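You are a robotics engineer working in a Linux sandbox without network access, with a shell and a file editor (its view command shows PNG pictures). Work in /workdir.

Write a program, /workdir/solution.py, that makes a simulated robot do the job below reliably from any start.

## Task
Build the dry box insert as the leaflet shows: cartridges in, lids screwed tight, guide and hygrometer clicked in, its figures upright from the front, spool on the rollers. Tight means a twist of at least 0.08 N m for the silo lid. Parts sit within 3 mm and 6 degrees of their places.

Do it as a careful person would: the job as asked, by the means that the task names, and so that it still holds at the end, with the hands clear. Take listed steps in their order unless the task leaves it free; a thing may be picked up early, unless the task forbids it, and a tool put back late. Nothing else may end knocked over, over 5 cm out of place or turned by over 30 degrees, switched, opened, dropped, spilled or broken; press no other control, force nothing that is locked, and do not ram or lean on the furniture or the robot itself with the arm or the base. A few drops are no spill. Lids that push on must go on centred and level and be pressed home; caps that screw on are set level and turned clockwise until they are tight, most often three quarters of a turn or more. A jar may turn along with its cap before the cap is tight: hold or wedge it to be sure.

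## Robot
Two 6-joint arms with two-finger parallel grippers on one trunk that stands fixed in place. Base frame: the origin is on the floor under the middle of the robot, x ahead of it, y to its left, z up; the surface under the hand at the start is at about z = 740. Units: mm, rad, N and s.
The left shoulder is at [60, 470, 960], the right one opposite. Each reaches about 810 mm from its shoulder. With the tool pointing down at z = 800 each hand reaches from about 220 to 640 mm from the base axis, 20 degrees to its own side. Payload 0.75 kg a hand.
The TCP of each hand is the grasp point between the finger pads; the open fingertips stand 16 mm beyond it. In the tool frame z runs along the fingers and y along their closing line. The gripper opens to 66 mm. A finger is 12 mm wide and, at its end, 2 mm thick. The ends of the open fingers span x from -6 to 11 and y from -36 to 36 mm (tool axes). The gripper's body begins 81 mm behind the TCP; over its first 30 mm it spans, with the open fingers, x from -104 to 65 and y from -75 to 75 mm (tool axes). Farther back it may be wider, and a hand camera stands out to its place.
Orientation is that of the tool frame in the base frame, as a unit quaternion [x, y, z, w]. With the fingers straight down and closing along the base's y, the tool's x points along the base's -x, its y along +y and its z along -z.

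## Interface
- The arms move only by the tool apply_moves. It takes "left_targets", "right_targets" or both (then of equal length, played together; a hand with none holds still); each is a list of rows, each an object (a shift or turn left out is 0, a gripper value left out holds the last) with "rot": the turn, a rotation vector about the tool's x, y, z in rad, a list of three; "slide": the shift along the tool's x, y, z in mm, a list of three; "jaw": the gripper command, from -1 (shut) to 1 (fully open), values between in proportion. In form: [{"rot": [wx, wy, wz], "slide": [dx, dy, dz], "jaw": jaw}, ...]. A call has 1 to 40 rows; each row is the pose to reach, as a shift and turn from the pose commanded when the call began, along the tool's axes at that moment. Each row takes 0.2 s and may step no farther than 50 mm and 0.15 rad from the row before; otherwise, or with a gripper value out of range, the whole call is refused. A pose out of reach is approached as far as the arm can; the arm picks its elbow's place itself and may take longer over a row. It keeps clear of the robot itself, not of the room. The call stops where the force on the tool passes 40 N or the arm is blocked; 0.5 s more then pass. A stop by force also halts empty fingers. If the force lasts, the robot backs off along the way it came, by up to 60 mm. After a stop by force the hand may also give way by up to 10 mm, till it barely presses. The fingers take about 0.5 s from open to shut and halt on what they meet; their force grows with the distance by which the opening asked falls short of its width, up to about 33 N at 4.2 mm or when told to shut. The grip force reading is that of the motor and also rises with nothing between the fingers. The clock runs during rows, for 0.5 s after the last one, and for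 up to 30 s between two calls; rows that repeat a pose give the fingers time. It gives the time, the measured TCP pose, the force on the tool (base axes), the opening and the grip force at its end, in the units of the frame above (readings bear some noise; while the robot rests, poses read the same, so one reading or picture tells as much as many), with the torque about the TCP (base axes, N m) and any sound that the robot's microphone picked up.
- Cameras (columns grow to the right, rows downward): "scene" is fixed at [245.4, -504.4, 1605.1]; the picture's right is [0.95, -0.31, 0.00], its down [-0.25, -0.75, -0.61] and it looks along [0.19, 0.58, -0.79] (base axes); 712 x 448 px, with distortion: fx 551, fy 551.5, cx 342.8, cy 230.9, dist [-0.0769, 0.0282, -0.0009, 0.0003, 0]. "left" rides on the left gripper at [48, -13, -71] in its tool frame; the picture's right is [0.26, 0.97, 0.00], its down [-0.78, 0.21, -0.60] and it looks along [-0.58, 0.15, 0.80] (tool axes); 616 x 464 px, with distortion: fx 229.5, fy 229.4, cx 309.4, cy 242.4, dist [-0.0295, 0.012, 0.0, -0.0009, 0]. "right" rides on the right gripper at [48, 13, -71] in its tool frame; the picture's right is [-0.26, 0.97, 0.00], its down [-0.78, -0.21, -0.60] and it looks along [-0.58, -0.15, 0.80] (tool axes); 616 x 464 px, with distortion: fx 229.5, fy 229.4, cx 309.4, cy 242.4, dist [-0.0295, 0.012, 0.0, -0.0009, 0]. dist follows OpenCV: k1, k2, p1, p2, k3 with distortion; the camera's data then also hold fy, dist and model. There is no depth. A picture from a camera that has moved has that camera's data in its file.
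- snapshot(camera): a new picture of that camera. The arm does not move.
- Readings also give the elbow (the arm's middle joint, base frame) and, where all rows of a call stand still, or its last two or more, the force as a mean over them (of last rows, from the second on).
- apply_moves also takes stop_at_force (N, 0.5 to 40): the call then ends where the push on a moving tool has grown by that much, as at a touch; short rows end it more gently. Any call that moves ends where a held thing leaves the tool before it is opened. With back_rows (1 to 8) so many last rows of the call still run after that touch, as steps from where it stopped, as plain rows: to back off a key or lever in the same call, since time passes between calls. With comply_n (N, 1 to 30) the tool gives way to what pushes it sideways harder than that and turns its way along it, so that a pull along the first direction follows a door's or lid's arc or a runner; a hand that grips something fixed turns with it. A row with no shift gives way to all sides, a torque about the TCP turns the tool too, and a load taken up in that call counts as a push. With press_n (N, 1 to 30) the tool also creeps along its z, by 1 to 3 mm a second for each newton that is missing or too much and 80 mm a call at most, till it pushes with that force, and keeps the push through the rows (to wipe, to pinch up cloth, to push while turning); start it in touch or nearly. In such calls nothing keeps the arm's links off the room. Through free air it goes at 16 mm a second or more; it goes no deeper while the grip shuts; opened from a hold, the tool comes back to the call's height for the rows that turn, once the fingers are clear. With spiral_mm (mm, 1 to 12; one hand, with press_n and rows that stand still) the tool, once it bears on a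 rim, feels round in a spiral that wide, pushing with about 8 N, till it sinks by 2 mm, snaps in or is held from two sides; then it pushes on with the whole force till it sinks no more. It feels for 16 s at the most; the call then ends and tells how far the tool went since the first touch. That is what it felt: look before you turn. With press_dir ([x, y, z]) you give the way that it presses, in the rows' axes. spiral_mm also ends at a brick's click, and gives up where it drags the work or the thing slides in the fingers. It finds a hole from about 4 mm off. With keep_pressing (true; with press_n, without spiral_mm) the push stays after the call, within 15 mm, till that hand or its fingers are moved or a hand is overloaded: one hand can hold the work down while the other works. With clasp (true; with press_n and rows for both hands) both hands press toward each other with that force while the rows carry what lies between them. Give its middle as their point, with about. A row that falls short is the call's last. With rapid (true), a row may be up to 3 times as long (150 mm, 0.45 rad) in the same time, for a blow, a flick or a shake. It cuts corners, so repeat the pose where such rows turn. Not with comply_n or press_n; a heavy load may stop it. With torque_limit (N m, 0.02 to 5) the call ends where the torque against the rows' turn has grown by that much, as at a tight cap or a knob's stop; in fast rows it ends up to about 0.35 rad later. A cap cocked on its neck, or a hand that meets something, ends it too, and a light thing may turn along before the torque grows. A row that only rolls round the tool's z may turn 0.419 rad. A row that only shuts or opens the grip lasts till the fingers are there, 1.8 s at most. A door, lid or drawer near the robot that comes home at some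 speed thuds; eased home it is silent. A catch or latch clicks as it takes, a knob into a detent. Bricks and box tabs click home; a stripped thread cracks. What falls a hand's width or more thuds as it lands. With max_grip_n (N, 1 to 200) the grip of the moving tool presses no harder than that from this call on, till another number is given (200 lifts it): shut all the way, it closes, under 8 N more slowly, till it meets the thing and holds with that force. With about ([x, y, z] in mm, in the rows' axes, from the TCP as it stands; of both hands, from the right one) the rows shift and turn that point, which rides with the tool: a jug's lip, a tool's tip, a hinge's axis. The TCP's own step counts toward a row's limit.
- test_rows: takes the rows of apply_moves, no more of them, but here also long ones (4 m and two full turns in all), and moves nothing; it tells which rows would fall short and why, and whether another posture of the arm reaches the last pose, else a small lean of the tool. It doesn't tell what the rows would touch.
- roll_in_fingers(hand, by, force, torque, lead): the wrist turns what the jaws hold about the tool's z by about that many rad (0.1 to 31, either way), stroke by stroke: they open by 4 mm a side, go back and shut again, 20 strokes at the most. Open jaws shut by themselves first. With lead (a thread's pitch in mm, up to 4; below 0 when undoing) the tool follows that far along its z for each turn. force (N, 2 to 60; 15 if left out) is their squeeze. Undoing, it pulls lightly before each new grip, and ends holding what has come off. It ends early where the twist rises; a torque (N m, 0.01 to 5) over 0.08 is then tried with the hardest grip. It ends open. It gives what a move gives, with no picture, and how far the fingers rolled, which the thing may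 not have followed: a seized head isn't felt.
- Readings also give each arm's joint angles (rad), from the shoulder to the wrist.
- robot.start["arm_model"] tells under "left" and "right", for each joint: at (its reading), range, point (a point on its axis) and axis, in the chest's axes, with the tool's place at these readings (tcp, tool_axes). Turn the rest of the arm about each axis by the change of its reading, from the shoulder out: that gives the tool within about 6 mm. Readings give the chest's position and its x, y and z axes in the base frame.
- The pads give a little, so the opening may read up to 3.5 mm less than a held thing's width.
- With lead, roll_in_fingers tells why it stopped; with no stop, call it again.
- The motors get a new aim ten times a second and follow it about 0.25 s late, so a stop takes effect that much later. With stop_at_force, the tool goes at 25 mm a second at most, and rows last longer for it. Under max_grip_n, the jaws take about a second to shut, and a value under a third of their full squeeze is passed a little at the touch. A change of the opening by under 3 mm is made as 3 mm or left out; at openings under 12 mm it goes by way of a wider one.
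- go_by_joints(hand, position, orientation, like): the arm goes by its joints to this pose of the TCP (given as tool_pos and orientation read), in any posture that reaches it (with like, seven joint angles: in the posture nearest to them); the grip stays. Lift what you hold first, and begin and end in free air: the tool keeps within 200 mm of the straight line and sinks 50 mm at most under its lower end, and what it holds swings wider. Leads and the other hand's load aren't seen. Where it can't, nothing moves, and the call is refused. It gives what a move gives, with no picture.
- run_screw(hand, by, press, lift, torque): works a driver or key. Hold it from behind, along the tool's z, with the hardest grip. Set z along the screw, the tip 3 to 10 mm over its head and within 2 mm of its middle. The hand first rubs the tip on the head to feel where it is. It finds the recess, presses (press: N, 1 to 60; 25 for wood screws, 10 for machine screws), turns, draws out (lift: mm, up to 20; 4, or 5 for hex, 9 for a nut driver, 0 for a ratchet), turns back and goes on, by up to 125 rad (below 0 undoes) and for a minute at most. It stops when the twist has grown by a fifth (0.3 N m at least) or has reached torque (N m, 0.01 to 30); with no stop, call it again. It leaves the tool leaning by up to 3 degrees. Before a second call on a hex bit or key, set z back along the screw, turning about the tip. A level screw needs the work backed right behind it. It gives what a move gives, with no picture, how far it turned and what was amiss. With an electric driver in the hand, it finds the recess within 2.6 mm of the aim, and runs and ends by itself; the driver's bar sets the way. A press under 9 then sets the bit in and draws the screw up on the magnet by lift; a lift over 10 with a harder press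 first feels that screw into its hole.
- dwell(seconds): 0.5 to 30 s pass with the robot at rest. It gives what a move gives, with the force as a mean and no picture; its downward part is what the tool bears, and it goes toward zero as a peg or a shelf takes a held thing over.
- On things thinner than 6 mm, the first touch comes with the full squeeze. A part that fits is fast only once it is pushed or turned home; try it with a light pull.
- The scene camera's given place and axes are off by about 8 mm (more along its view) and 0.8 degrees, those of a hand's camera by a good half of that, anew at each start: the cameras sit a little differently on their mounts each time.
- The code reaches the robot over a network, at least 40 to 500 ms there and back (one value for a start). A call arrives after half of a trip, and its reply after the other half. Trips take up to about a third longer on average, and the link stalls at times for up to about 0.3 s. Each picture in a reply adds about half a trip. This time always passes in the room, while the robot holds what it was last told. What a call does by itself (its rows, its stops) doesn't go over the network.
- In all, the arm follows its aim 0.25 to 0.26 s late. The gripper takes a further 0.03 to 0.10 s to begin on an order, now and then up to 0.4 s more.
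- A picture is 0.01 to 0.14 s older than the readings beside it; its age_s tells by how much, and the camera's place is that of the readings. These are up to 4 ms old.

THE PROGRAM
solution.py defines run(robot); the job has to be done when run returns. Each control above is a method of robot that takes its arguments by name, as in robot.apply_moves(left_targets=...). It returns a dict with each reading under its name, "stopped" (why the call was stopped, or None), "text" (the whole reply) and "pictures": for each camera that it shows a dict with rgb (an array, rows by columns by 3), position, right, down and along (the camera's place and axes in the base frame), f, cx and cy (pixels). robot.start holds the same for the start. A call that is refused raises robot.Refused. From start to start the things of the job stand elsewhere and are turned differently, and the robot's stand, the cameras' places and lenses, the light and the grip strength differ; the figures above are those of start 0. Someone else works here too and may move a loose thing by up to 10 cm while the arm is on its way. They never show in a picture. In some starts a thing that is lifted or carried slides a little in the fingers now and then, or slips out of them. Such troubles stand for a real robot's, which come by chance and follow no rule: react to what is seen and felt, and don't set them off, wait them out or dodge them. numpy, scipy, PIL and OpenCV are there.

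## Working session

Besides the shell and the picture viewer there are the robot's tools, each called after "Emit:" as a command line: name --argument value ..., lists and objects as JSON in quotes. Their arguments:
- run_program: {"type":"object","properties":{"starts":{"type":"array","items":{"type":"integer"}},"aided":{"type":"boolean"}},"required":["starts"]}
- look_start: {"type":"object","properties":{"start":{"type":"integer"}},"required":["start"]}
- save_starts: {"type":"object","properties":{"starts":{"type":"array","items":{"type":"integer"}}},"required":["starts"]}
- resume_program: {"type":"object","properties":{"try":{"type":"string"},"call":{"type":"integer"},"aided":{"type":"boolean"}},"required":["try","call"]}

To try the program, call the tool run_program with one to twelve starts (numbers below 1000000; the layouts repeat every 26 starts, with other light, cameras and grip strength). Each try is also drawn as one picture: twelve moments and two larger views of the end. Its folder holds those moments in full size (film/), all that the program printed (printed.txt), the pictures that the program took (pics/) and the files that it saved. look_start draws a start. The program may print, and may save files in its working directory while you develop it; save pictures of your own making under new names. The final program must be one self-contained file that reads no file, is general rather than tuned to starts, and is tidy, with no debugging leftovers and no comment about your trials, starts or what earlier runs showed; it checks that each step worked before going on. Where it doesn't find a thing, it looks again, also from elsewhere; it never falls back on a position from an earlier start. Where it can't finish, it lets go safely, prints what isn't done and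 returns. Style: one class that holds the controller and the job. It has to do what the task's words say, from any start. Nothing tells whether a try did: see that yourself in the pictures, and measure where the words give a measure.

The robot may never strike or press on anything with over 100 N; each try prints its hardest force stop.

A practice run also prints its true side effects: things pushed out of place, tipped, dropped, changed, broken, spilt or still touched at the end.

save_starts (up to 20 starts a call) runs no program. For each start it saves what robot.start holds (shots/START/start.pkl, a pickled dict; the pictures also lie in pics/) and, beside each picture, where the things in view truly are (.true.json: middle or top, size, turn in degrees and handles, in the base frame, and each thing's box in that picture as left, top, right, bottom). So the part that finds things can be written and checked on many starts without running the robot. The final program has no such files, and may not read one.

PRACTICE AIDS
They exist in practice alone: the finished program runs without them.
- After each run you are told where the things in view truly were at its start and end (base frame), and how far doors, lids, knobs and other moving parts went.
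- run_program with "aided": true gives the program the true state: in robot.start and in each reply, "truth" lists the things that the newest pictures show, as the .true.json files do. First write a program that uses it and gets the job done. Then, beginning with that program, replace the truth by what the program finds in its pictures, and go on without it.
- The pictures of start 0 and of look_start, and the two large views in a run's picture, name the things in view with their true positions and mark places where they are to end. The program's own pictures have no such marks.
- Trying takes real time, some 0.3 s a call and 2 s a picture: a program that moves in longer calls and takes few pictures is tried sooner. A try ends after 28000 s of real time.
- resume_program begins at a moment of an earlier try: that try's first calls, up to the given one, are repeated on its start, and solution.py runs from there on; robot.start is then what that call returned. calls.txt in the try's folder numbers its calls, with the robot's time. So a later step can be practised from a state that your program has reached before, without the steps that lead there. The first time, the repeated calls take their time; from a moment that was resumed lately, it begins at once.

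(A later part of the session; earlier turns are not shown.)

```bash
cd /workdir && wc -l src/* && cat build.py
```

```text
   85 src/a_geom.py
  108 src/b_shape.py
  144 src/c_fit.py
  134 src/d_parts.py
   85 src/e_arm.py
   68 src/f_plan.py
   83 src/g_kinds.py
   76 src/h_paint.py
  220 src/m_control.py
  132 src/n_find.py
   62 src/n_handle.py
  108 src/o_stand.py
  152 src/p_pick.py
  185 src/q_fit.py
   90 src/r_job.py
 1732 total
import sys,glob
s=''.join(open(f).read() for f in sorted(glob.glob('/workdir/src/*.py')))
for f in sys.argv[1:]: s+='\n\n'+open(f).read()
open('/workdir/solution.py','w').write(s); compile(s,'solution.py','exec'); print(len(s.splitlines()),'lines')
```

```bash
cd /workdir && cat src/a_geom* src/b_shape* src/c_fit*
```

```text
from types import SimpleNamespace

import cv2
import numpy as np
from scipy.sparse import coo_matrix
from scipy.sparse.csgraph import dijkstra
from scipy.spatial import ConvexHull
from scipy.spatial.transform import Rotation

EX, EY, EZ = np.eye(3)


# ---------------------------------------------------------------- poses

def unit(v):
    v = np.asarray(v, float)
    return v / np.maximum(np.linalg.norm(v, axis=-1, keepdims=True), 1e-12)


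def rot(vector):
    return cv2.Rodrigues(np.asarray(vector, float))[0]


def rot_vector(matrix):
    return Rotation.from_matrix(matrix).as_rotvec()


def pose(position=(0, 0, 0), axes=None):
    m = np.eye(4)
    m[:3, 3] = position
    if axes is not None:
        m[:3, :3] = axes
    return m


def flat(x, y, z, yaw=0.0):
    return pose((x, y, z), rot(EZ * yaw))


def inverse(m):
    return pose(-m[:3, :3].T @ m[:3, 3], m[:3, :3].T)


def carry(m, points):
    return np.asarray(points, float) @ m[:3, :3].T + m[:3, 3]


def nudge(step):
    """The pose of a small step: a shift (mm) and a rotation vector."""
    return pose(step[:3], rot(step[3:]))


def gap(a, b):
    """The step from pose a to pose b, in a's axes."""
    d = inverse(a) @ b
    return np.r_[d[:3, 3], rot_vector(d[:3, :3])]


def apart(a, b):
    """One figure for how far two poses are apart: about a mm for each mm or degree."""
    return np.linalg.norm(gap(a, b) * (1, 1, 1, 60, 60, 60))


def pivot(point, turn):
    """The pose of a turn, given as a rotation vector, about a point."""
    return pose(point, rot(turn)) @ pose(-np.asarray(point))


def wrap(angle):
    return (angle + np.pi) % (2 * np.pi) - np.pi


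def heading(v):
    return float(np.arctan2(v[1], v[0]))


def level(yaw):
    return np.array([np.cos(yaw), np.sin(yaw), 0.0])


def between(a, b):
    """The smallest rotation that turns direction a into direction b."""
    axis = np.cross(a, b)
    return rot(unit(axis) * np.arctan2(np.linalg.norm(axis), np.dot(a, b)))


# ---------------------------------------------------------------- shapes
# A shape is a dict. Its "edges" are rows of: a point, the normals of the two faces that meet there,
# and two colour weights. The first weight is high on the part where the edge is an outline, the
# second is high on the first face where both faces show. "tubes" and "blocks" are its solids.

NONE = np.zeros(3)
LIGHT = np.ones(3) / 3
BLUISH = np.array([-0.7, 0.0, 0.7])
GREY = np.array([-0.6, 0.0, 1.0])
PALE = np.array([0.0, 0.0, 1.0])
ORANGE = np.array([1.0, -1.0, -0.1])
BLUE = np.array([-0.8, -0.2, 1.0])
PURPLE = np.array([0.4, -1.0, 0.6])
GREEN = np.array([-1.0, 1.1, -0.1])


def edge_rows(points, first, second, outline, crease):
    points = np.asarray(points, float)
    return np.hstack([np.broadcast_to(np.asarray(v, float), points.shape)
                      for v in (points, first, second, outline, crease)])


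def line(a, b, count, first, second, outline=NONE, crease=NONE):
    along = (np.arange(count)[:, None] + 0.5) / count
    return edge_rows(np.add(a, along * np.subtract(b, a)), first, second, outline, crease)


def arc(centre, radius, count, up=1, out=1, outline=NONE, crease=NONE, span=(0, 360)):
    angle = np.radians(span[0] + (span[1] - span[0]) * (np.arange(count) + 0.5) / count)
    radial = np.c_[np.cos(angle), np.sin(angle), np.zeros(count)]
    return edge_rows(np.add(centre, radius * radial), EZ * up, radial * out, outline, crease)


def oblong(x0, x1, y0, y1, z, counts, out=1, outline=NONE, crease=NONE):
    sides = (((x0, y0), (x1, y0), -EY), ((x1, y0), (x1, y1), EX),
             ((x1, y1), (x0, y1), EY), ((x0, y1), (x0, y0), -EX))
    return np.vstack([line((*a, z), (*b, z), counts[k % 2], EZ, normal * out, outline, crease)
                      for k, (a, b, normal) in enumerate(sides)])


def turned(rows, place):
    axes = place[:3, :3].T
    return np.hstack([carry(place, rows[:, :3]), rows[:, 3:6] @ axes, rows[:, 6:9] @ axes, rows[:, 9:]])


def block(xs, ys, zs):
    return np.array([(x, y, z) for x in xs for y in ys for z in zs], float)


def shape(edges, tubes=(), blocks=(), sides=()):
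    """tubes: (x, y, bore radius, radius, bottom, top), along z; blocks: corners of convex solids;
    sides: (x, y, radius, bottom, top, count, weight) of cylinders whose outline is to be used."""
    hulls = [np.unique(ConvexHull(b).equations.round(6), axis=0) for b in blocks]
    most = max([len(h) for h in hulls], default=1)
    planes = np.array([np.resize(h, (most, 4)) for h in hulls]).reshape(-1, most, 4)
    return {"edges": np.vstack(edges), "tubes": np.array(tubes, float).reshape(-1, 6),
            "blocks": list(blocks), "planes": planes, "sides": sides}


def edges_from(form, eye):
    """The shape's edge rows, with the outlines of its cylinders as seen from the eye."""
    rows = [form["edges"]]
    for x, y, radius, z0, z1, count, weight in form["sides"]:
        to_eye = eye[:2] - (x, y)
        spread = np.arccos(min(radius / max(np.linalg.norm(to_eye), 1e-6), 1.0))
        for side in (-1, 1):
            out = level(heading(to_eye) + side * spread)
            foot = np.array([x, y, 0.0]) + radius * out
            facing = side * np.cross(out, EZ)
            rows.append(line(foot + z0 * EZ, foot + z1 * EZ, count, facing, out, weight, weight))
    return np.vstack(rows)


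def distance_to(form, points):
    """How far each point is, at least, from the shape's solids."""
    gaps = [np.full(len(points), np.inf)]
    if len(form["planes"]):
        gaps.append((np.einsum("nk,bpk->nbp", points, form["planes"][..., :3]) + form["planes"][..., 3]).max(2).min(1))
    for x, y, _, radius, z0, z1 in form["tubes"]:
        gaps.append(np.max([np.hypot(*(points[:, :2] - (x, y)).T) - radius, z0 - points[:, 2], points[:, 2] - z1], 0))
    return np.min(gaps, 0)


def hidden(form, eye, points, swell=-0.3):
    """Which points lie behind the shape's solids (grown by swell), seen from the eye."""
    way = points - eye
    out = np.zeros(len(points), bool)
    with np.errstate(divide="ignore", invalid="ignore"):
        if len(form["planes"]):
            normals = form["planes"][..., :3]
            start = normals @ eye + form["planes"][..., 3] - swell
            rate = np.einsum("nk,bpk->nbp", way, normals)
            at = -start / np.where(np.abs(rate) < 1e-9, 1e-9, rate)
            enter = np.where(rate < -1e-9, at, 0).max(2)
            leave = np.where(rate < -1e-9, 1, at).min(2)
            out |= (np.maximum(enter, 0) < np.minimum(leave, 1)).any(1)
        for x, y, bore, radius, z0, z1 in form["tubes"]:
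            ends = (np.array([[z0 - swell], [z1 + swell]]) - eye[2]) / way[:, 2]
            off = eye[:2] - (x, y)
            a, b = (way[:, :2] ** 2).sum(1), way[:, :2] @ off
            root = np.sqrt(b * b - a * (off @ off - (radius + swell) ** 2))
            enter = np.maximum(np.maximum(ends.min(0), 0), (-b - root) / a)
            leave = np.minimum(np.minimum(ends.max(0), 1), (-b + root) / a)
            widest = np.maximum(*[a * t * t + 2 * b * t + off @ off for t in (enter, leave)])
            out |= (enter < leave) & (widest > max(bore - swell, 0) ** 2 * (bore > 0))
    return out


# ---------------------------------------------------------------- pictures

def project(view, points):
    """Pixels of points given in the camera's axes."""
    z = np.maximum(points[..., 2], 1e-3)
    x, y = points[..., 0] / z, points[..., 1] / z
    k1, k2, p1, p2, k3 = view["dist"]
    r = np.minimum(x * x + y * y, 3.5)
    gain = 1 + r * (k1 + r * (k2 + r * k3))
    return np.stack([view["f"] * (x * gain + 2 * p1 * x * y + p2 * (r + 2 * x * x)) + view["cx"],
                     view["fy"] * (y * gain + p1 * (r + 2 * y * y) + 2 * p2 * x * y) + view["cy"]], -1)


def sight(view, pixels):
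    """Directions, in the camera's axes, in which pixels look."""
    matrix = np.array([[view["f"], 0, view["cx"]], [0, view["fy"], view["cy"]], [0, 0, 1.0]])
    plain = cv2.undistortPoints(np.asarray(pixels, float).reshape(-1, 1, 2), matrix, view["dist"])
    return np.c_[plain.reshape(-1, 2), np.ones(len(plain))]


def sample(image, pixels):
    grid = pixels.astype(np.float32).reshape(len(pixels), -1, 2)
    values = cv2.remap(image, grid[..., 0], grid[..., 1], cv2.INTER_LINEAR, borderMode=cv2.BORDER_REPLICATE)
    return values.reshape(pixels.shape[:-1] + image.shape[2:])


def make_view(picture):
    axes = np.array([picture["right"], picture["down"], picture["along"]], float).T
    left, _, right = np.linalg.svd(axes)
    view = {key: float(picture[key]) for key in ("f", "fy", "cx", "cy")}
    view.update(dist=np.array(picture["dist"], float), given=pose(picture["position"], left @ right), cover=[],
                image=cv2.GaussianBlur(np.asarray(picture["rgb"], np.float32), (0, 0), 0.6))
    return view


def shown_edges(view, form, place, cover=(), border=3):
    """The edges of a shape at a place (camera's axes) that show: their row numbers, points,
    directions along them and toward their high side, and colour weights."""
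    eye = inverse(place)[:3, 3]
    rows = edges_from(form, eye)
    points, first, second = rows[:, :3], rows[:, 3:6], rows[:, 6:9]
    look = unit(eye - points)
    face1, face2 = (first * look).sum(1), (second * look).sum(1)
    weights = np.where(((face1 > 0) & (face2 > 0))[:, None], rows[:, 12:], rows[:, 9:12])
    high = np.where((face1 > 0)[:, None], -second, -first)
    seen = carry(place, points)
    pixels = project(view, seen)
    size = view["image"].shape[1::-1]
    keep = (np.maximum(face1, face2) > 0.06) & weights.any(1) & (seen[:, 2] > 10)
    keep &= (pixels > border).all(1) & (pixels < np.subtract(size, border + 1)).all(1)
    index = np.flatnonzero(keep)
    index = index[~hidden(form, eye, points[index])]
    for other, other_place, swell in [*view["cover"], *cover]:
        back = inverse(other_place)
        index = index[~hidden(other, back[:3, 3], carry(back, seen[index]), swell)]
    return index, points[index], np.cross(first, second)[index], high[index], weights[index]


def edge_normals(view, place, points, along, high):
    pixels = project(view, carry(place, points))
    tangent = unit(project(view, carry(place, points + 0.1 * along)) - pixels)
    normal = np.c_[-tangent[:, 1], tangent[:, 0]]
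    side = ((project(view, carry(place, points + 0.1 * high)) - pixels) * normal).sum(1)
    return pixels, normal * np.where(side < 0, -1, 1)[:, None]


def seek_edges(view, pixels, normal, weights, reach):
    """For each edge point, the offset along its normal of the likeliest step in colour, and its height."""
    offsets = np.arange(-reach - 1.5, reach + 1.6, 0.5)
    tangent = np.c_[-normal[:, 1], normal[:, 0]]
    grid = (pixels[:, None, None] + offsets[:, None, None] * normal[:, None, None]
            + np.array([-1.0, 0.0, 1.0])[:, None] * tangent[:, None, None])
    profile = np.einsum("nosc,nc->no", sample(view["image"], grid), weights) / 3
    slope = (profile[:, 4:] + profile[:, 3:-1] - profile[:, 1:-3] - profile[:, :-4]) / 3
    offsets = offsets[2:-2]
    middle = slope[:, 1:-1]
    peaks = np.where((middle >= slope[:, :-2]) & (middle > slope[:, 2:]), np.maximum(middle, 0), 0)
    best = (np.sqrt(peaks) * np.exp(-0.5 * (offsets[1:-1] / reach) ** 2)).argmax(1)
    row = np.arange(len(best))
    before, top, after = slope[row, best], slope[row, best + 1], slope[row, best + 2]
    shift = np.clip(0.5 * (before - after) / np.minimum(before - 2 * top + after, -1e-6), -1, 1)
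    return offsets[best + 1] + 0.5 * shift, peaks[row, best]


def pixel_rates(view, place, points, normal):
    """How far each edge point moves along its normal for a small step of the shape, in its own axes."""
    seen = carry(place, points)
    slant = np.c_[normal, -(normal * seen[:, :2]).sum(1) / seen[:, 2]] * (view["f"] / seen[:, 2:])
    slant = slant @ place[:3, :3]
    return np.c_[slant, np.cross(points, slant)]


def fit_shape(view, form, start, doubt, cover=(), reaches=(8, 6, 4, 3, 2, 2), prior=None):
    """Draws a shape onto the picture's edges. doubt holds the deviations (mm, rad; in the shape's axes)
    of the prior place, or their covariance. Gives a dict: place, the share and count of the shown
    edge points that were met, and the information that they hold on a step of the shape."""
    doubt = np.asarray(doubt, float)
    stiffness = np.linalg.inv(doubt) if doubt.ndim == 2 else np.diag(1 / doubt ** 2)
    prior = start if prior is None else prior
    place = start
    for reach in reaches:
        _, points, along, high, weights = shown_edges(view, form, place, cover)
        if len(points) < 8:
            return {"place": start, "share": 0.0, "count": 0, "shown": len(points), "info": np.zeros((6, 6))}
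        pixels, normal = edge_normals(view, place, points, along, high)
        offset, height = seek_edges(view, pixels, normal, weights, reach)
        found = pixels + offset[:, None] * normal
        trust = np.clip((height - 1.0) / 5.0, 0, 1)
        for scale in (0.5 * reach, 0.3 * reach, 0.2 * reach):
            miss = ((found - project(view, carry(place, points))) * normal).sum(1)
            weight = trust / (1 + (miss / max(scale, 0.6)) ** 2) ** 2
            rates = pixel_rates(view, place, points, normal)
            info = rates.T @ (rates * weight[:, None])
            place = place @ nudge(np.linalg.solve(info + stiffness,
                                                  rates.T @ (weight * miss) + stiffness @ gap(place, prior)))
    met = (np.abs(miss) < 1.0) & (height > 2.0)
    return {"place": place, "share": float(met.mean()), "count": int(met.sum()), "shown": len(met), "info": info}


def slide_shape(view, form, place, reach, cover=()):
    """Coarse search: turns the place about the camera to where, within reach pixels, the edges agree best."""
    _, points, along, high, weights = shown_edges(view, form, place, cover)
    if len(points) < 8:
        return place, 0.0
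    pick = slice(None, None, max(1, len(points) // 200))
    pixels, normal = edge_normals(view, place, points[pick], along[pick], high[pick])
    if "soft" not in view:
        view["soft"] = cv2.GaussianBlur(view["image"], (0, 0), 1.2)
    steps = np.arange(-reach, reach + 1, 2.0)
    shifts = np.stack(np.meshgrid(steps, steps), -1).reshape(-1, 2)
    at = pixels[:, None] + shifts
    rise = sample(view["soft"], at + 1.5 * normal[:, None]) - sample(view["soft"], at - 1.5 * normal[:, None])
    score = np.tanh(np.einsum("nsc,nc->ns", rise, weights[pick]) / 15).mean(0)
    best = (score - 0.03 * (shifts ** 2).sum(1) / reach ** 2).argmax()
    a, b = unit(sight(view, [pixels.mean(0), pixels.mean(0) + shifts[best]]))
    return pose(axes=between(a, b)) @ place, float(score[best])



def share_shown(view, form, place, cover=()):
    """How much of a shape's edges is neither covered nor beyond the picture's border."""
    whole = len(shown_edges(dict(view, cover=[]), form, place, border=-1e6)[0])
    return len(shown_edges(view, form, place, cover)[0]) / max(whole, 1)
```

```bash
cd /workdir && cat src/d_parts* src/e_arm* src/f_plan* src/g_kinds*
```

```text
# ---------------------------------------------------------------- the parts, in mm
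# The chassis has its origin on the table between the silos, the guide's socket toward -x and its
# front toward -y. Round parts have their axis along z.

SILO_X, SILO_TOP, PLATE_TOP = 99.0, 44.0, 4.0
LEAD = 3.0 / (2 * np.pi)
RING_Y, RING_TOP, DISPLAY = -68.0, 12.0, 20.0
SOCKET_X, SOCKET_TOP = -146.0, 17.0
POCKET_X, POCKET_TOP = 40.0, 27.1
# The corners of a finger in the tool's axes, with y counted from its gripping face, and the point that grips.
FINGER = np.array([(-0.94, -0.58, 16), (8.44, -0.48, 16), (8.44, 1.63, 16), (-21, 4.89, -40), (15.95, 16.37, -20),
                   (19, 3, -20), (-27, 7, -60), (-20, 45, -60), (30, 7, -50), (27, 45, -45), (21, 22, -22)])
PAD, LID_PAD = np.array([[3.0, 0.0, 8.0], [0.9, 0.0, 8.0]])


def chassis_shape():
    edges, tubes = [], []
    blocks = [block((-157, 120), (-42, 42), (0, PLATE_TOP)), block((-28, 28), (-94, 0), (0, PLATE_TOP))]
    straights = [((-149, 41.9), (112, 41.9), EY, 70), ((-149, -41.9), (-58, -41.9), -EY, 26),
                 ((58, -41.9), (112, -41.9), -EY, 16), ((-160, -31), (-160, 31), -EX, 20),
                 ((123, -31), (123, 31), EX, 20), ((-28, -48), (-28, -87), -EX, 12),
                 ((28, -48), (28, -87), EX, 12), ((-19, -96), (19, -96), -EY, 12)]
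    corners = [(112.2, 31.1, 10.8, 0), (-149.2, 31.1, 10.8, 90), (-149.2, -31.1, 10.8, 180),
               (112.2, -31.1, 10.8, 270), (-19.3, -87.3, 8.7, 180), (19.3, -87.3, 8.7, 270)]
    for z, up, outline, crease in ((4.3, 1, BLUISH, LIGHT), (0, -1, -LIGHT, NONE)):
        edges += [line((*a, z), (*b, z), n, EZ * up, out, outline, crease) for a, b, out, n in straights]
        edges += [arc((x, y, z), r, 5, up, 1, outline, crease, (a, a + 90)) for x, y, r, a in corners]
    for side in (-1, 1):
        rim = (side * SILO_X, 0, 43.8)
        edges += [arc(rim, 15.35, 48, 1, -1, LIGHT, LIGHT), arc(rim, 18.5, 48, 1, 1, PALE, LIGHT)]
        tubes.append((side * SILO_X, 0, 15.35, 19.5, 0, 43.8))
        for end in (-1, 1):
            walls = [((-16, 16), (38.9, 41), (12, 1)), ((-16, -13.7), (29.2, 38.9), (1, 3)),
                     ((13.7, 16), (29.2, 38.9), (1, 3))]
            for xs, ys, counts in walls:
                xs, ys = np.add(xs, side * POCKET_X), sorted(np.multiply(ys, end))
                edges.append(oblong(*xs, *ys, POCKET_TOP, counts, 1, LIGHT, LIGHT))
                blocks.append(block(xs, ys, (0, POCKET_TOP)))
        blocks += [block((SOCKET_X + side * 6.3, SOCKET_X + side * 9.4), (-13.4, 13.4), (0, 15.4)),
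                   block((SOCKET_X - 9.4, SOCKET_X + 9.4), (side * 10.3, side * 13.4), (0, 15.4))]
    edges += [arc((0, RING_Y, RING_TOP), 22.24, 60, 1, -1, LIGHT, LIGHT),
              arc((0, RING_Y, RING_TOP), 24.44, 60, 1, 1, LIGHT, LIGHT),
              oblong(SOCKET_X - 9.4, SOCKET_X + 9.4, -13.4, 13.4, SOCKET_TOP, (7, 10), 1, LIGHT, LIGHT),
              oblong(SOCKET_X - 6.3, SOCKET_X + 6.3, -10.3, 10.3, 15.4, (6, 9), -1, LIGHT, LIGHT)]
    tubes.append((0, RING_Y, 22.2, 24.4, 0, RING_TOP))
    return shape(edges, tubes, blocks)


def cartridge_shape():
    return shape([arc((0, 0, 54), 14.8, 48, 1, 1, GREY), arc((0, 0, 50), 14.6, 48, -1, 1, -ORANGE),
                  arc((0, 0, 4.5), 14.3, 48, -1, 1, ORANGE)],
                 [(0, 0, 0, 13.8, 0, 50), (0, 0, 0, 14.7, 50, 54)], sides=[(0, 0, 14.55, 6, 44, 14, ORANGE)])


def lid_shape():
    return shape([arc((0, 0, 27.2), 22.55, 72, 1, 1, BLUE, LIGHT / 2), arc((0, 0, 1), 22.8, 72, -1, 1, BLUE)],
                 [(0, 0, 0, 22.4, 1, 27.2)], sides=[(0, 0, 23.1, 2, 25, 12, BLUE)])


def hygrometer_shape():
    return shape([arc((0, 0, 19.6), 19.5, 60, 1, 1, -LIGHT), arc((0, 0, 0.7), 20.1, 60, -1, 1, -LIGHT),
                  oblong(-15.1, 15.1, -9.15, 9.15, DISPLAY, (20, 12), 1, LIGHT, LIGHT)],
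                 [(0, 0, 0, 19.8, 0, 19)], sides=[(0, 0, 20.15, 1, 19, 10, -LIGHT)])


def roller_shape():
    edges, tubes, sides = [], [(0, 0, 0, 11, -35.8, 35.8)], [(0, 0, 11.15, -24.5, 24.5, 24, PALE)]
    for end in (-1, 1):
        edges += [arc((0, 0, end * 27.9), 15.1, 48, end, 1, PALE), arc((0, 0, end * 25.5), 15.1, 48, -end, 1, PALE),
                  arc((0, 0, end * 36), 8.1, 24, end, 1, -LIGHT, -LIGHT), arc((0, 0, end * 36), 10.8, 36, end, 1, LIGHT)]
        flange = sorted((end * 25.5, end * 27.9))
        tubes.append((0, 0, 0, 15.1, *flange))
        sides.append((0, 0, 15.1, *flange, 2, PALE))
    return shape(edges, tubes, sides=sides)


def spool_shape():
    edges, tubes = [], [(0, 0, 26, 59.3, -22.15, 22.15)]
    for end in (-1, 1):
        edges += [arc((0, 0, end * 22.15), 70.1, 120, end, 1, -LIGHT), arc((0, 0, end * 19.2), 70.1, 120, -end, 1, -LIGHT),
                  arc((0, 0, end * 22.3), 47.6, 72, end, 1, LIGHT, LIGHT),
                  arc((0, 0, end * 22.3), 33.75, 60, end, -1, LIGHT, LIGHT),
                  arc((0, 0, end * 18.7), 60.3, 90, end, 1, PURPLE, PURPLE)]
        tubes.append((0, 0, 26, 70.1, *sorted((end * 19.2, end * 22.15))))
    return shape(edges, tubes, sides=[(0, 0, 60.3, -19.2, 19.2, 12, PURPLE)])


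def guide_shape(foot=22.0):
    """The guide, as it shows from this height up."""
    edges, corners = [], [block((-5.94, 5.94), (-9.75, 9.75), (0,))]
    for side in (-1, 1):
        face = pose((side * 5.94, 0, 72.25), [[0, 0, side], [side, 0, 0], [0, 1, 0]])
        edges += [turned(arc((0, 0, 0), 9.75, 16, 1, 1, GREEN, NONE, (0, 180)), face),
                  turned(arc((0, -0.5, 0.6), 5, 18, 1, 1, ORANGE / 2, ORANGE / 2), face)]
        edges += [line((side * 5.94, y * 9.75, foot), (side * 5.94, y * 9.75, 72.25), int(36 - foot / 2),
                       side * EX, y * EY, GREEN) for y in (-1, 1)]
        if not foot:
            edges.append(line((side * 5.94, -9.75, 0), (side * 5.94, 9.75, 0), 20, side * EX, -EZ, GREEN))
    for angle in np.radians(np.arange(0, 181, 20)):
        before, out, after = (rot(EX * (angle + step)) @ EY for step in (-0.175, 0, 0.175))
        ends = [72.25 * EZ + 9.75 * out + x * EX for x in (-5.94, 5.94)]
        edges.append(line(*ends, 6, before, after, GREEN))
        corners.append(ends)
    return shape(edges, blocks=[np.vstack(corners)])


def fingers_shape(opening):
    """Both fingers, in the tool's axes."""
    edges, blocks = [], []
    for side in (-1, 1):
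        p = (FINGER + (0, opening / 2, 0)) * (1, side, 1)
        for a, b, count, faces in ((p[0], p[3], 40, (-side * EY, -EX)), (p[0], p[1], 8, (-side * EY, EZ)),
                                   (p[2], 0.2 * p[2] + 0.8 * p[4], 32, (EX, side * EY + EZ))):
            along = unit(b - a)
            edges.append(line(a, b, count, *[unit(n - along * (along @ n)) for n in faces], -LIGHT, -LIGHT))
        blocks.append(p)
    return shape(edges), shape([np.zeros((0, 15))], blocks=blocks)


def hand_points(opening):
    """Points on the outside of the gripper, in the tool's axes."""
    slices = [(16, -1, 8.5, 2), (4, -5, 12, 7), (-8, -9, 15, 12), (-20, -13, 20, 20), (-33, -18, 24, 33),
              (-45, -22, 28, 43), (-62, -27, 30, 43)]
    finger = np.vstack([block((x0, (x0 + x1) / 2, x1), (0, y / 2, y), (z,)) for z, x0, x1, y in slices])
    finger = finger + (0, opening / 2, 0)
    return np.vstack([finger, finger * (1, -1, 1), block((-30, 0, 30), np.linspace(-75, 75, 7), (-81, -111)),
                      block(np.linspace(-104, 65, 8), (-35, 0, 35), (-81, -115, -150)),
                      block((-35, 0, 35), (-35, 0, 35), (-190, -230))])


SHAPES = {"chassis": chassis_shape, "roller": roller_shape, "cartridge": cartridge_shape, "lid": lid_shape,
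          "hygrometer": hygrometer_shape, "guide": guide_shape, "held guide": lambda: guide_shape(0.0),
          "spool": spool_shape}


# ---------------------------------------------------------------- the arms

TABLE = 740.0
HANDS = ("left", "right")
JOINTS = [0, 1, 3, 4, 5, 6]
DOWN = np.diag([-1.0, 1.0, -1.0])
# Weight and friction make a joint rest off its aim: reading minus aim after moving up (first row) or down.
# The shoulder's figures hold with the wrist 500 mm out, and grow in proportion.
LAG = np.array([[-2.6, 6.0, 1.5, -3.0, -3.8, -3.0], [4.0, 35.0, 13.0, 3.0, 2.5, 4.0]]) / 1000
STIFFNESS = np.array([270.0, 270, 250, 120, 145, 100])
REACH = 592.0
JOINT_MARGINS = np.array([0.1, 0.015, 0.1, 1.0, 0.12, 0.2])
# What the readings don't tell of an arm: offsets of its joints, a shift of its base, a step at its tool.
ARM_DOUBT = np.array([0.02, 0.012, 0.012, 0.06, 0.02, 0.04, 1.5, 1.5, 3, 0.8, 0.8, 0.8, 0.004, 0.004, 0.004])


def pointing(yaw, pitch=0.0, lean=0.0):
    """Tool axes with the fingers down and the camera looking toward yaw; then the fingers are
    tipped that way by pitch, and to the left of it by lean."""
    return rot(EZ * yaw) @ rot(-EY * pitch) @ rot(EX * lean) @ DOWN


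def make_arm(model, chest):
    left, _, right = np.linalg.svd(np.array(model["tool_axes"], float).T)
    return SimpleNamespace(at=np.array(model["at"])[JOINTS], limits=np.array(model["range"])[JOINTS].T,
                           points=carry(chest, np.array(model["point"])[JOINTS]),
                           axes=unit(np.array(model["axis"])[JOINTS]) @ chest[:3, :3].T,
                           tool=chest @ pose(model["tcp"], left @ right))


def forward(arm, joints):
    """The tool's pose at these joint angles, and how it moves (shift, turn) with each of them."""
    turn, shift, points, axes = np.eye(3), np.zeros(3), [], []
    for point, axis, angle in zip(arm.points, arm.axes, joints - arm.at):
        points.append(turn @ point + shift)
        axes.append(turn @ axis)
        turn = turn @ rot(axis * angle)
        shift = points[-1] - turn @ point
    tool = pose(shift, turn) @ arm.tool
    return tool, np.hstack([np.cross(axes, tool[:3, 3] - points), axes]).T


def angle_about(axis, a, b):
    return np.arctan2(np.linalg.det([axis, a, b]), a @ b - (a @ axis) * (b @ axis))


def wrist_reach(arm, tool):
    """From the shoulder to the wrist, with the tool at this pose."""
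    return tool[..., :3, 3] - np.linalg.norm(arm.tool[:3, 3] - arm.points[4]) * tool[..., :3, 2] - arm.points[1]


def backward(arm, tool):
    """Joint angles that bring the tool to a pose, or as near as the arm's length allows,
    with the elbow up and the wrist bent down, or up if the fingers are near level."""
    upper, fore = arm.points[2] - arm.points[1], arm.points[4] - arm.points[2]
    a, b = np.linalg.norm(upper), np.linalg.norm(fore)
    reach = wrist_reach(arm, tool)
    bend = np.arccos(np.clip((reach @ reach - a * a - b * b) / (2 * a * b), -1, 0.98))
    turns = [angle_about(arm.axes[0], upper + fore, reach), 0, bend - angle_about(arm.axes[2], upper, fore)]
    swung = rot(arm.axes[0] * turns[0])
    turns[1] = angle_about(arm.axes[1], upper + rot(arm.axes[2] * turns[2]) @ fore, swung.T @ reach)
    rest = (swung @ rot(arm.axes[1] * turns[1]) @ rot(arm.axes[2] * turns[2])).T @ tool[:3, :3] @ arm.tool[:3, :3].T
    twist_axis, pitch_axis, roll_axis = arm.axes[3:]
    pitch = np.arccos(np.clip(unit(fore) @ rest @ arm.tool[:3, 2], -1, 1))
    tip = (pitch if tool[2, 2] < -0.3 else -pitch) - angle_about(pitch_axis, fore, arm.tool[:3, 2])
    tipped = rot(pitch_axis * tip)
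    twist = angle_about(twist_axis, tipped @ roll_axis, rest @ roll_axis)
    roll = angle_about(roll_axis, pitch_axis, (rot(twist_axis * twist) @ tipped).T @ rest @ pitch_axis)
    return wrap(arm.at + (*turns, twist, tip, roll))


def lag_scale(arm, tool):
    out = np.linalg.norm((wrist_reach(arm, tool) + 50 * tool[:3, 2])[:2])
    return np.array([1, out / 500, 1, 1, 1, 1])


def true_tool(arm, joints, errors):
    return pose(errors[6:9]) @ forward(arm, joints + errors[:6])[0] @ nudge(errors[9:])


def joints_for(arm, tool, errors):
    plain = pose(-errors[6:9]) @ tool @ inverse(nudge(errors[9:]))
    return backward(arm, plain @ inverse(forward(arm, backward(arm, plain))[0]) @ plain) - errors[:6]


# ---------------------------------------------------------------- where the chassis can stand

def plate_gaps(u, v):
    """How far points, given in the chassis' axes, lie outside its plate."""
    gaps = []
    for middle_u, middle_v, half_u, half_v in ((-18.5, 0, 141.5, 42), (0, -48, 28, 48)):
        du, dv = np.abs(u - middle_u) - half_u, np.abs(v - middle_v) - half_v
        gaps.append(np.hypot(np.maximum(du, 0), np.maximum(dv, 0)) + np.minimum(np.maximum(du, dv), 0))
    return np.minimum(*gaps)


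def chassis_gaps(stands, discs):
    """For rows of x, y and yaw: how far the chassis' plate keeps from discs (x, y, radius) and
    from the ends of the room that it has on the table."""
    x, y, yaw = stands.T
    cos, sin = np.cos(yaw), np.sin(yaw)
    corners = np.array([x + u * cos - v * sin
                        for u, v in ((-158, -40), (-158, 40), (121, -40), (121, 40), (-26, -94), (26, -94))])
    gaps = [corners.min(0) - 195, 720 - corners.max(0)]
    for cx, cy, radius in discs:
        gaps.append(plate_gaps((cx - x) * cos + (cy - y) * sin, (cy - y) * cos - (cx - x) * sin) - radius)
    return np.min(gaps, 0)


def stand_poses(stands):
    places = np.tile(np.eye(4), (len(stands), 1, 1))
    places[:, :3, :3] = Rotation.from_rotvec(stands[:, 2:] * EZ).as_matrix()
    places[:, :3, 3] = np.c_[stands[:, :2], np.full(len(stands), TABLE)]
    return places


def spare_reach(arm, tools):
    """How much of the arm's length is left at these tool poses; low down, the shoulder's range makes it less.
    The wrist has to keep off the robot's stand, and the fingers must not point back at the shoulder."""
    reach = wrist_reach(arm, tools)
    wrist = reach + arm.points[1]
    outward = (unit(reach[..., :2]) * tools[..., :2, 2]).sum(-1)
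    return np.min([np.minimum(REACH, 630 + 0.7 * reach[..., 2]) - np.linalg.norm(reach, axis=-1), 200 * (outward + 0.12),
                   np.maximum(wrist[..., 0] - 290, wrist[..., 2] - 910)], 0)


def cheapest_way(start, toll, price):
    """The way of the chassis over a grid of x, y and yaw to the stand with the least price plus
    cost of getting there. toll and price are functions of rows of stands."""
    steps = np.array([15.0, 15.0, np.radians(10)])
    lows, highs = np.minimum((230, -300), start[:2]), np.maximum((640, 260), start[:2])
    before, after = (np.ceil(np.abs(end - start[:2]) / steps[:2]).astype(int) for end in (lows, highs))
    size = (*(before + after + 1), 36)
    cells = np.indices(size).reshape(3, -1).T
    stands = start + (cells - (*before, 0)) * steps
    tolls, links = toll(stands), []
    for move in np.indices((3, 3, 3)).reshape(3, -1).T[14:] - 1:
        other = cells + move
        inside = np.flatnonzero(((other >= 0) & (other < size))[:, :2].all(1))
        other = np.ravel_multi_index(other[inside].T, size, mode="wrap")
        links.append((np.linalg.norm(move * (15, 15, 20)) * (tolls[inside] + tolls[other]) / 2, inside, other))
    lengths, inside, other = (np.concatenate(part) for part in zip(*links))
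    costs, came_from = dijkstra(coo_matrix((lengths, (inside, other)), (len(cells),) * 2), directed=False,
                                indices=np.ravel_multi_index((*before, 0), size), return_predecessors=True)
    way = [int(np.argmin(costs + 200 * (costs > 0) + price(stands)))]
    while came_from[way[-1]] >= 0:
        way.append(came_from[way[-1]])
    way = stands[way[::-1]]
    way[:, 2] = np.unwrap(way[:, 2])
    way[1:-1] = (way[:-2] + 2 * way[1:-1] + way[2:]) / 4
    return way


# ---------------------------------------------------------------- what goes where
# For each kind of part, in the leaflet's order: the hand that fits it, its seats in the chassis, the heights
# above a seat at which it first meets the chassis and at which it rests until it is made fast, its width in the grip, how far the fingers open for it,
# its radius on the table, its weight (N), how it stands on the table, how much higher in its holder,
# how many turns of it are worth trying in a picture, and how far its height and tilt may differ.

AXLE = np.array([[0.0, 1, 0], [0, 0, 1], [1, 0, 0]])
KINDS = {
    "roller": SimpleNamespace(hand="left", seats=[pose((x, 0, 22), AXLE) for x in (POCKET_X, -POCKET_X)],
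                              mouth=16, unfast=0, width=22.3, wide=40, radius=38, weight=0.3,
                              stance=pose((0, 0, 15), AXLE), perch=4.5, turns=12, play=(2.0, 0.05)),
    "cartridge": SimpleNamespace(hand="right", seats=[pose((x, 0, 5)) for x in (-SILO_X, SILO_X)],
                                 mouth=40, unfast=0, width=28.7, wide=52, radius=15, weight=0.3,
                                 stance=pose(), perch=0, turns=1, play=(1.5, 0.006)),
    "lid": SimpleNamespace(hand="right", seats=[pose((x, 0, 36)) for x in (-SILO_X, SILO_X)],
                           mouth=22, unfast=4.5, width=46.5, wide=66, radius=24, weight=0.2,
                           stance=pose(), perch=0, turns=1, play=(1.5, 0.006)),
    "hygrometer": SimpleNamespace(hand="right", seats=[pose((0, RING_Y, 5))],
                                  mouth=8, unfast=1, width=40, wide=62, radius=21, weight=0.2,
                                  stance=pose(), perch=0, turns=6, play=(1.5, 0.006)),
    "guide": SimpleNamespace(hand="left", seats=[pose((SOCKET_X, 0, 5))],
                             mouth=12, unfast=3, width=19.5, wide=40, radius=12, weight=0.2,
                             stance=pose(), perch=4, turns=9, play=(1.5, 0.01)),
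    "spool": SimpleNamespace(hand="left", seats=[pose((0, 0, 92), AXLE)],
                             mouth=8, unfast=0, width=42, wide=62, radius=72, weight=2.8,
                             stance=pose((0, 0, 70), AXLE), perch=5, turns=12, play=(2.0, 0.01)),
}
TIGHT, STROKE = 0.08, 5.2
GRIP_HEIGHTS = {"cartridge": 50.0, "lid": 18.0, "hygrometer": 18.0, "guide": 58.0}


def standing(kind, place):
    """The pose of a part that stands on the table or in its holder, with the x, y and yaw of this place."""
    yaw = heading(place[:3, 2]) - np.pi / 2 if kind in ("roller", "spool") else heading(place[:3, 0])
    return flat(*place[:2, 3], TABLE + KINDS[kind].perch, yaw) @ KINDS[kind].stance


def doubt_at(place, shift, height, tilt, turn):
    """The covariance of a step of a part, in its own axes, from deviations in the base's axes."""
    axes = np.kron(np.eye(2), place[:3, :3])
    return axes.T @ np.diag([shift, shift, height, tilt, tilt, turn]) ** 2 @ axes


def align(kind, place, goal):
    """Of the poses in which a part is as good as at its goal, the one that is turned the least from place."""
    axis = goal[:3, 2]
    if kind == "hygrometer":
        return goal
    if kind == "guide":
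        return goal if place[:3, 0] @ goal[:3, 0] > 0 else goal @ flat(0, 0, 0, np.pi)
    if kind in ("roller", "spool") and place[:3, 2] @ axis < 0:
        axis = -axis
    return pose(goal[:3, 3], between(place[:3, 2], axis) @ place[:3, :3])


def grasps_from_above(point, yaws, pitches=(0, 10, 20, 30, 40), leans=(0,), pad=PAD):
    return [(pose(point, pointing(yaw, pitch, lean)) @ pose(-pad), 12 * pitch + 3 * (pitch > 0) + 10 * abs(lean))
            for yaw in yaws for pitch in np.radians(pitches) for lean in np.radians(leans)]


def grasps(kind, place):
    """Tool poses that grip a part at this place, each with a cost."""
    centre, both_ways = place[:3, 3], np.array([0, np.pi])
    if kind == "spool":
        return [(pose(centre + 46 * EZ - 4 * level(yaw), pointing(yaw + skew, np.pi / 2) @ rot(EZ * roll))
                 @ pose((-PAD[0], 0, 0)), 60 * abs(skew)) for yaw in heading(place[:3, 2]) + both_ways
                for skew in np.radians([0, -8, 8, -16, 16]) for roll in (-np.pi / 2, np.pi / 2)]
    if kind == "roller":
        return grasps_from_above(centre, heading(place[:3, 2]) + both_ways, (0, 15), (0, -10, 10, -20, 20))
    point = centre + EZ * GRIP_HEIGHTS[kind]
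    if kind == "guide":
        return grasps_from_above(point, heading(place[:3, 0]) + both_ways, (0, -10, 10, 20, 30))
    return grasps_from_above(point, np.radians(np.arange(0, 360, 15)), pad=LID_PAD if kind == "lid" else PAD)


def landings(kind, held, goal):
    """Tool poses that bring a part, held like this, to its goal."""
    places = [tool @ held for tool, _ in grasps(kind, goal)]
    aligned = [align(kind, place, goal) for place in places]
    misfits = [apart(a, b) for a, b in zip(places, aligned)]
    return [place @ inverse(held) for place, misfit in zip(aligned, misfits) if misfit < min(misfits) + 4]
```

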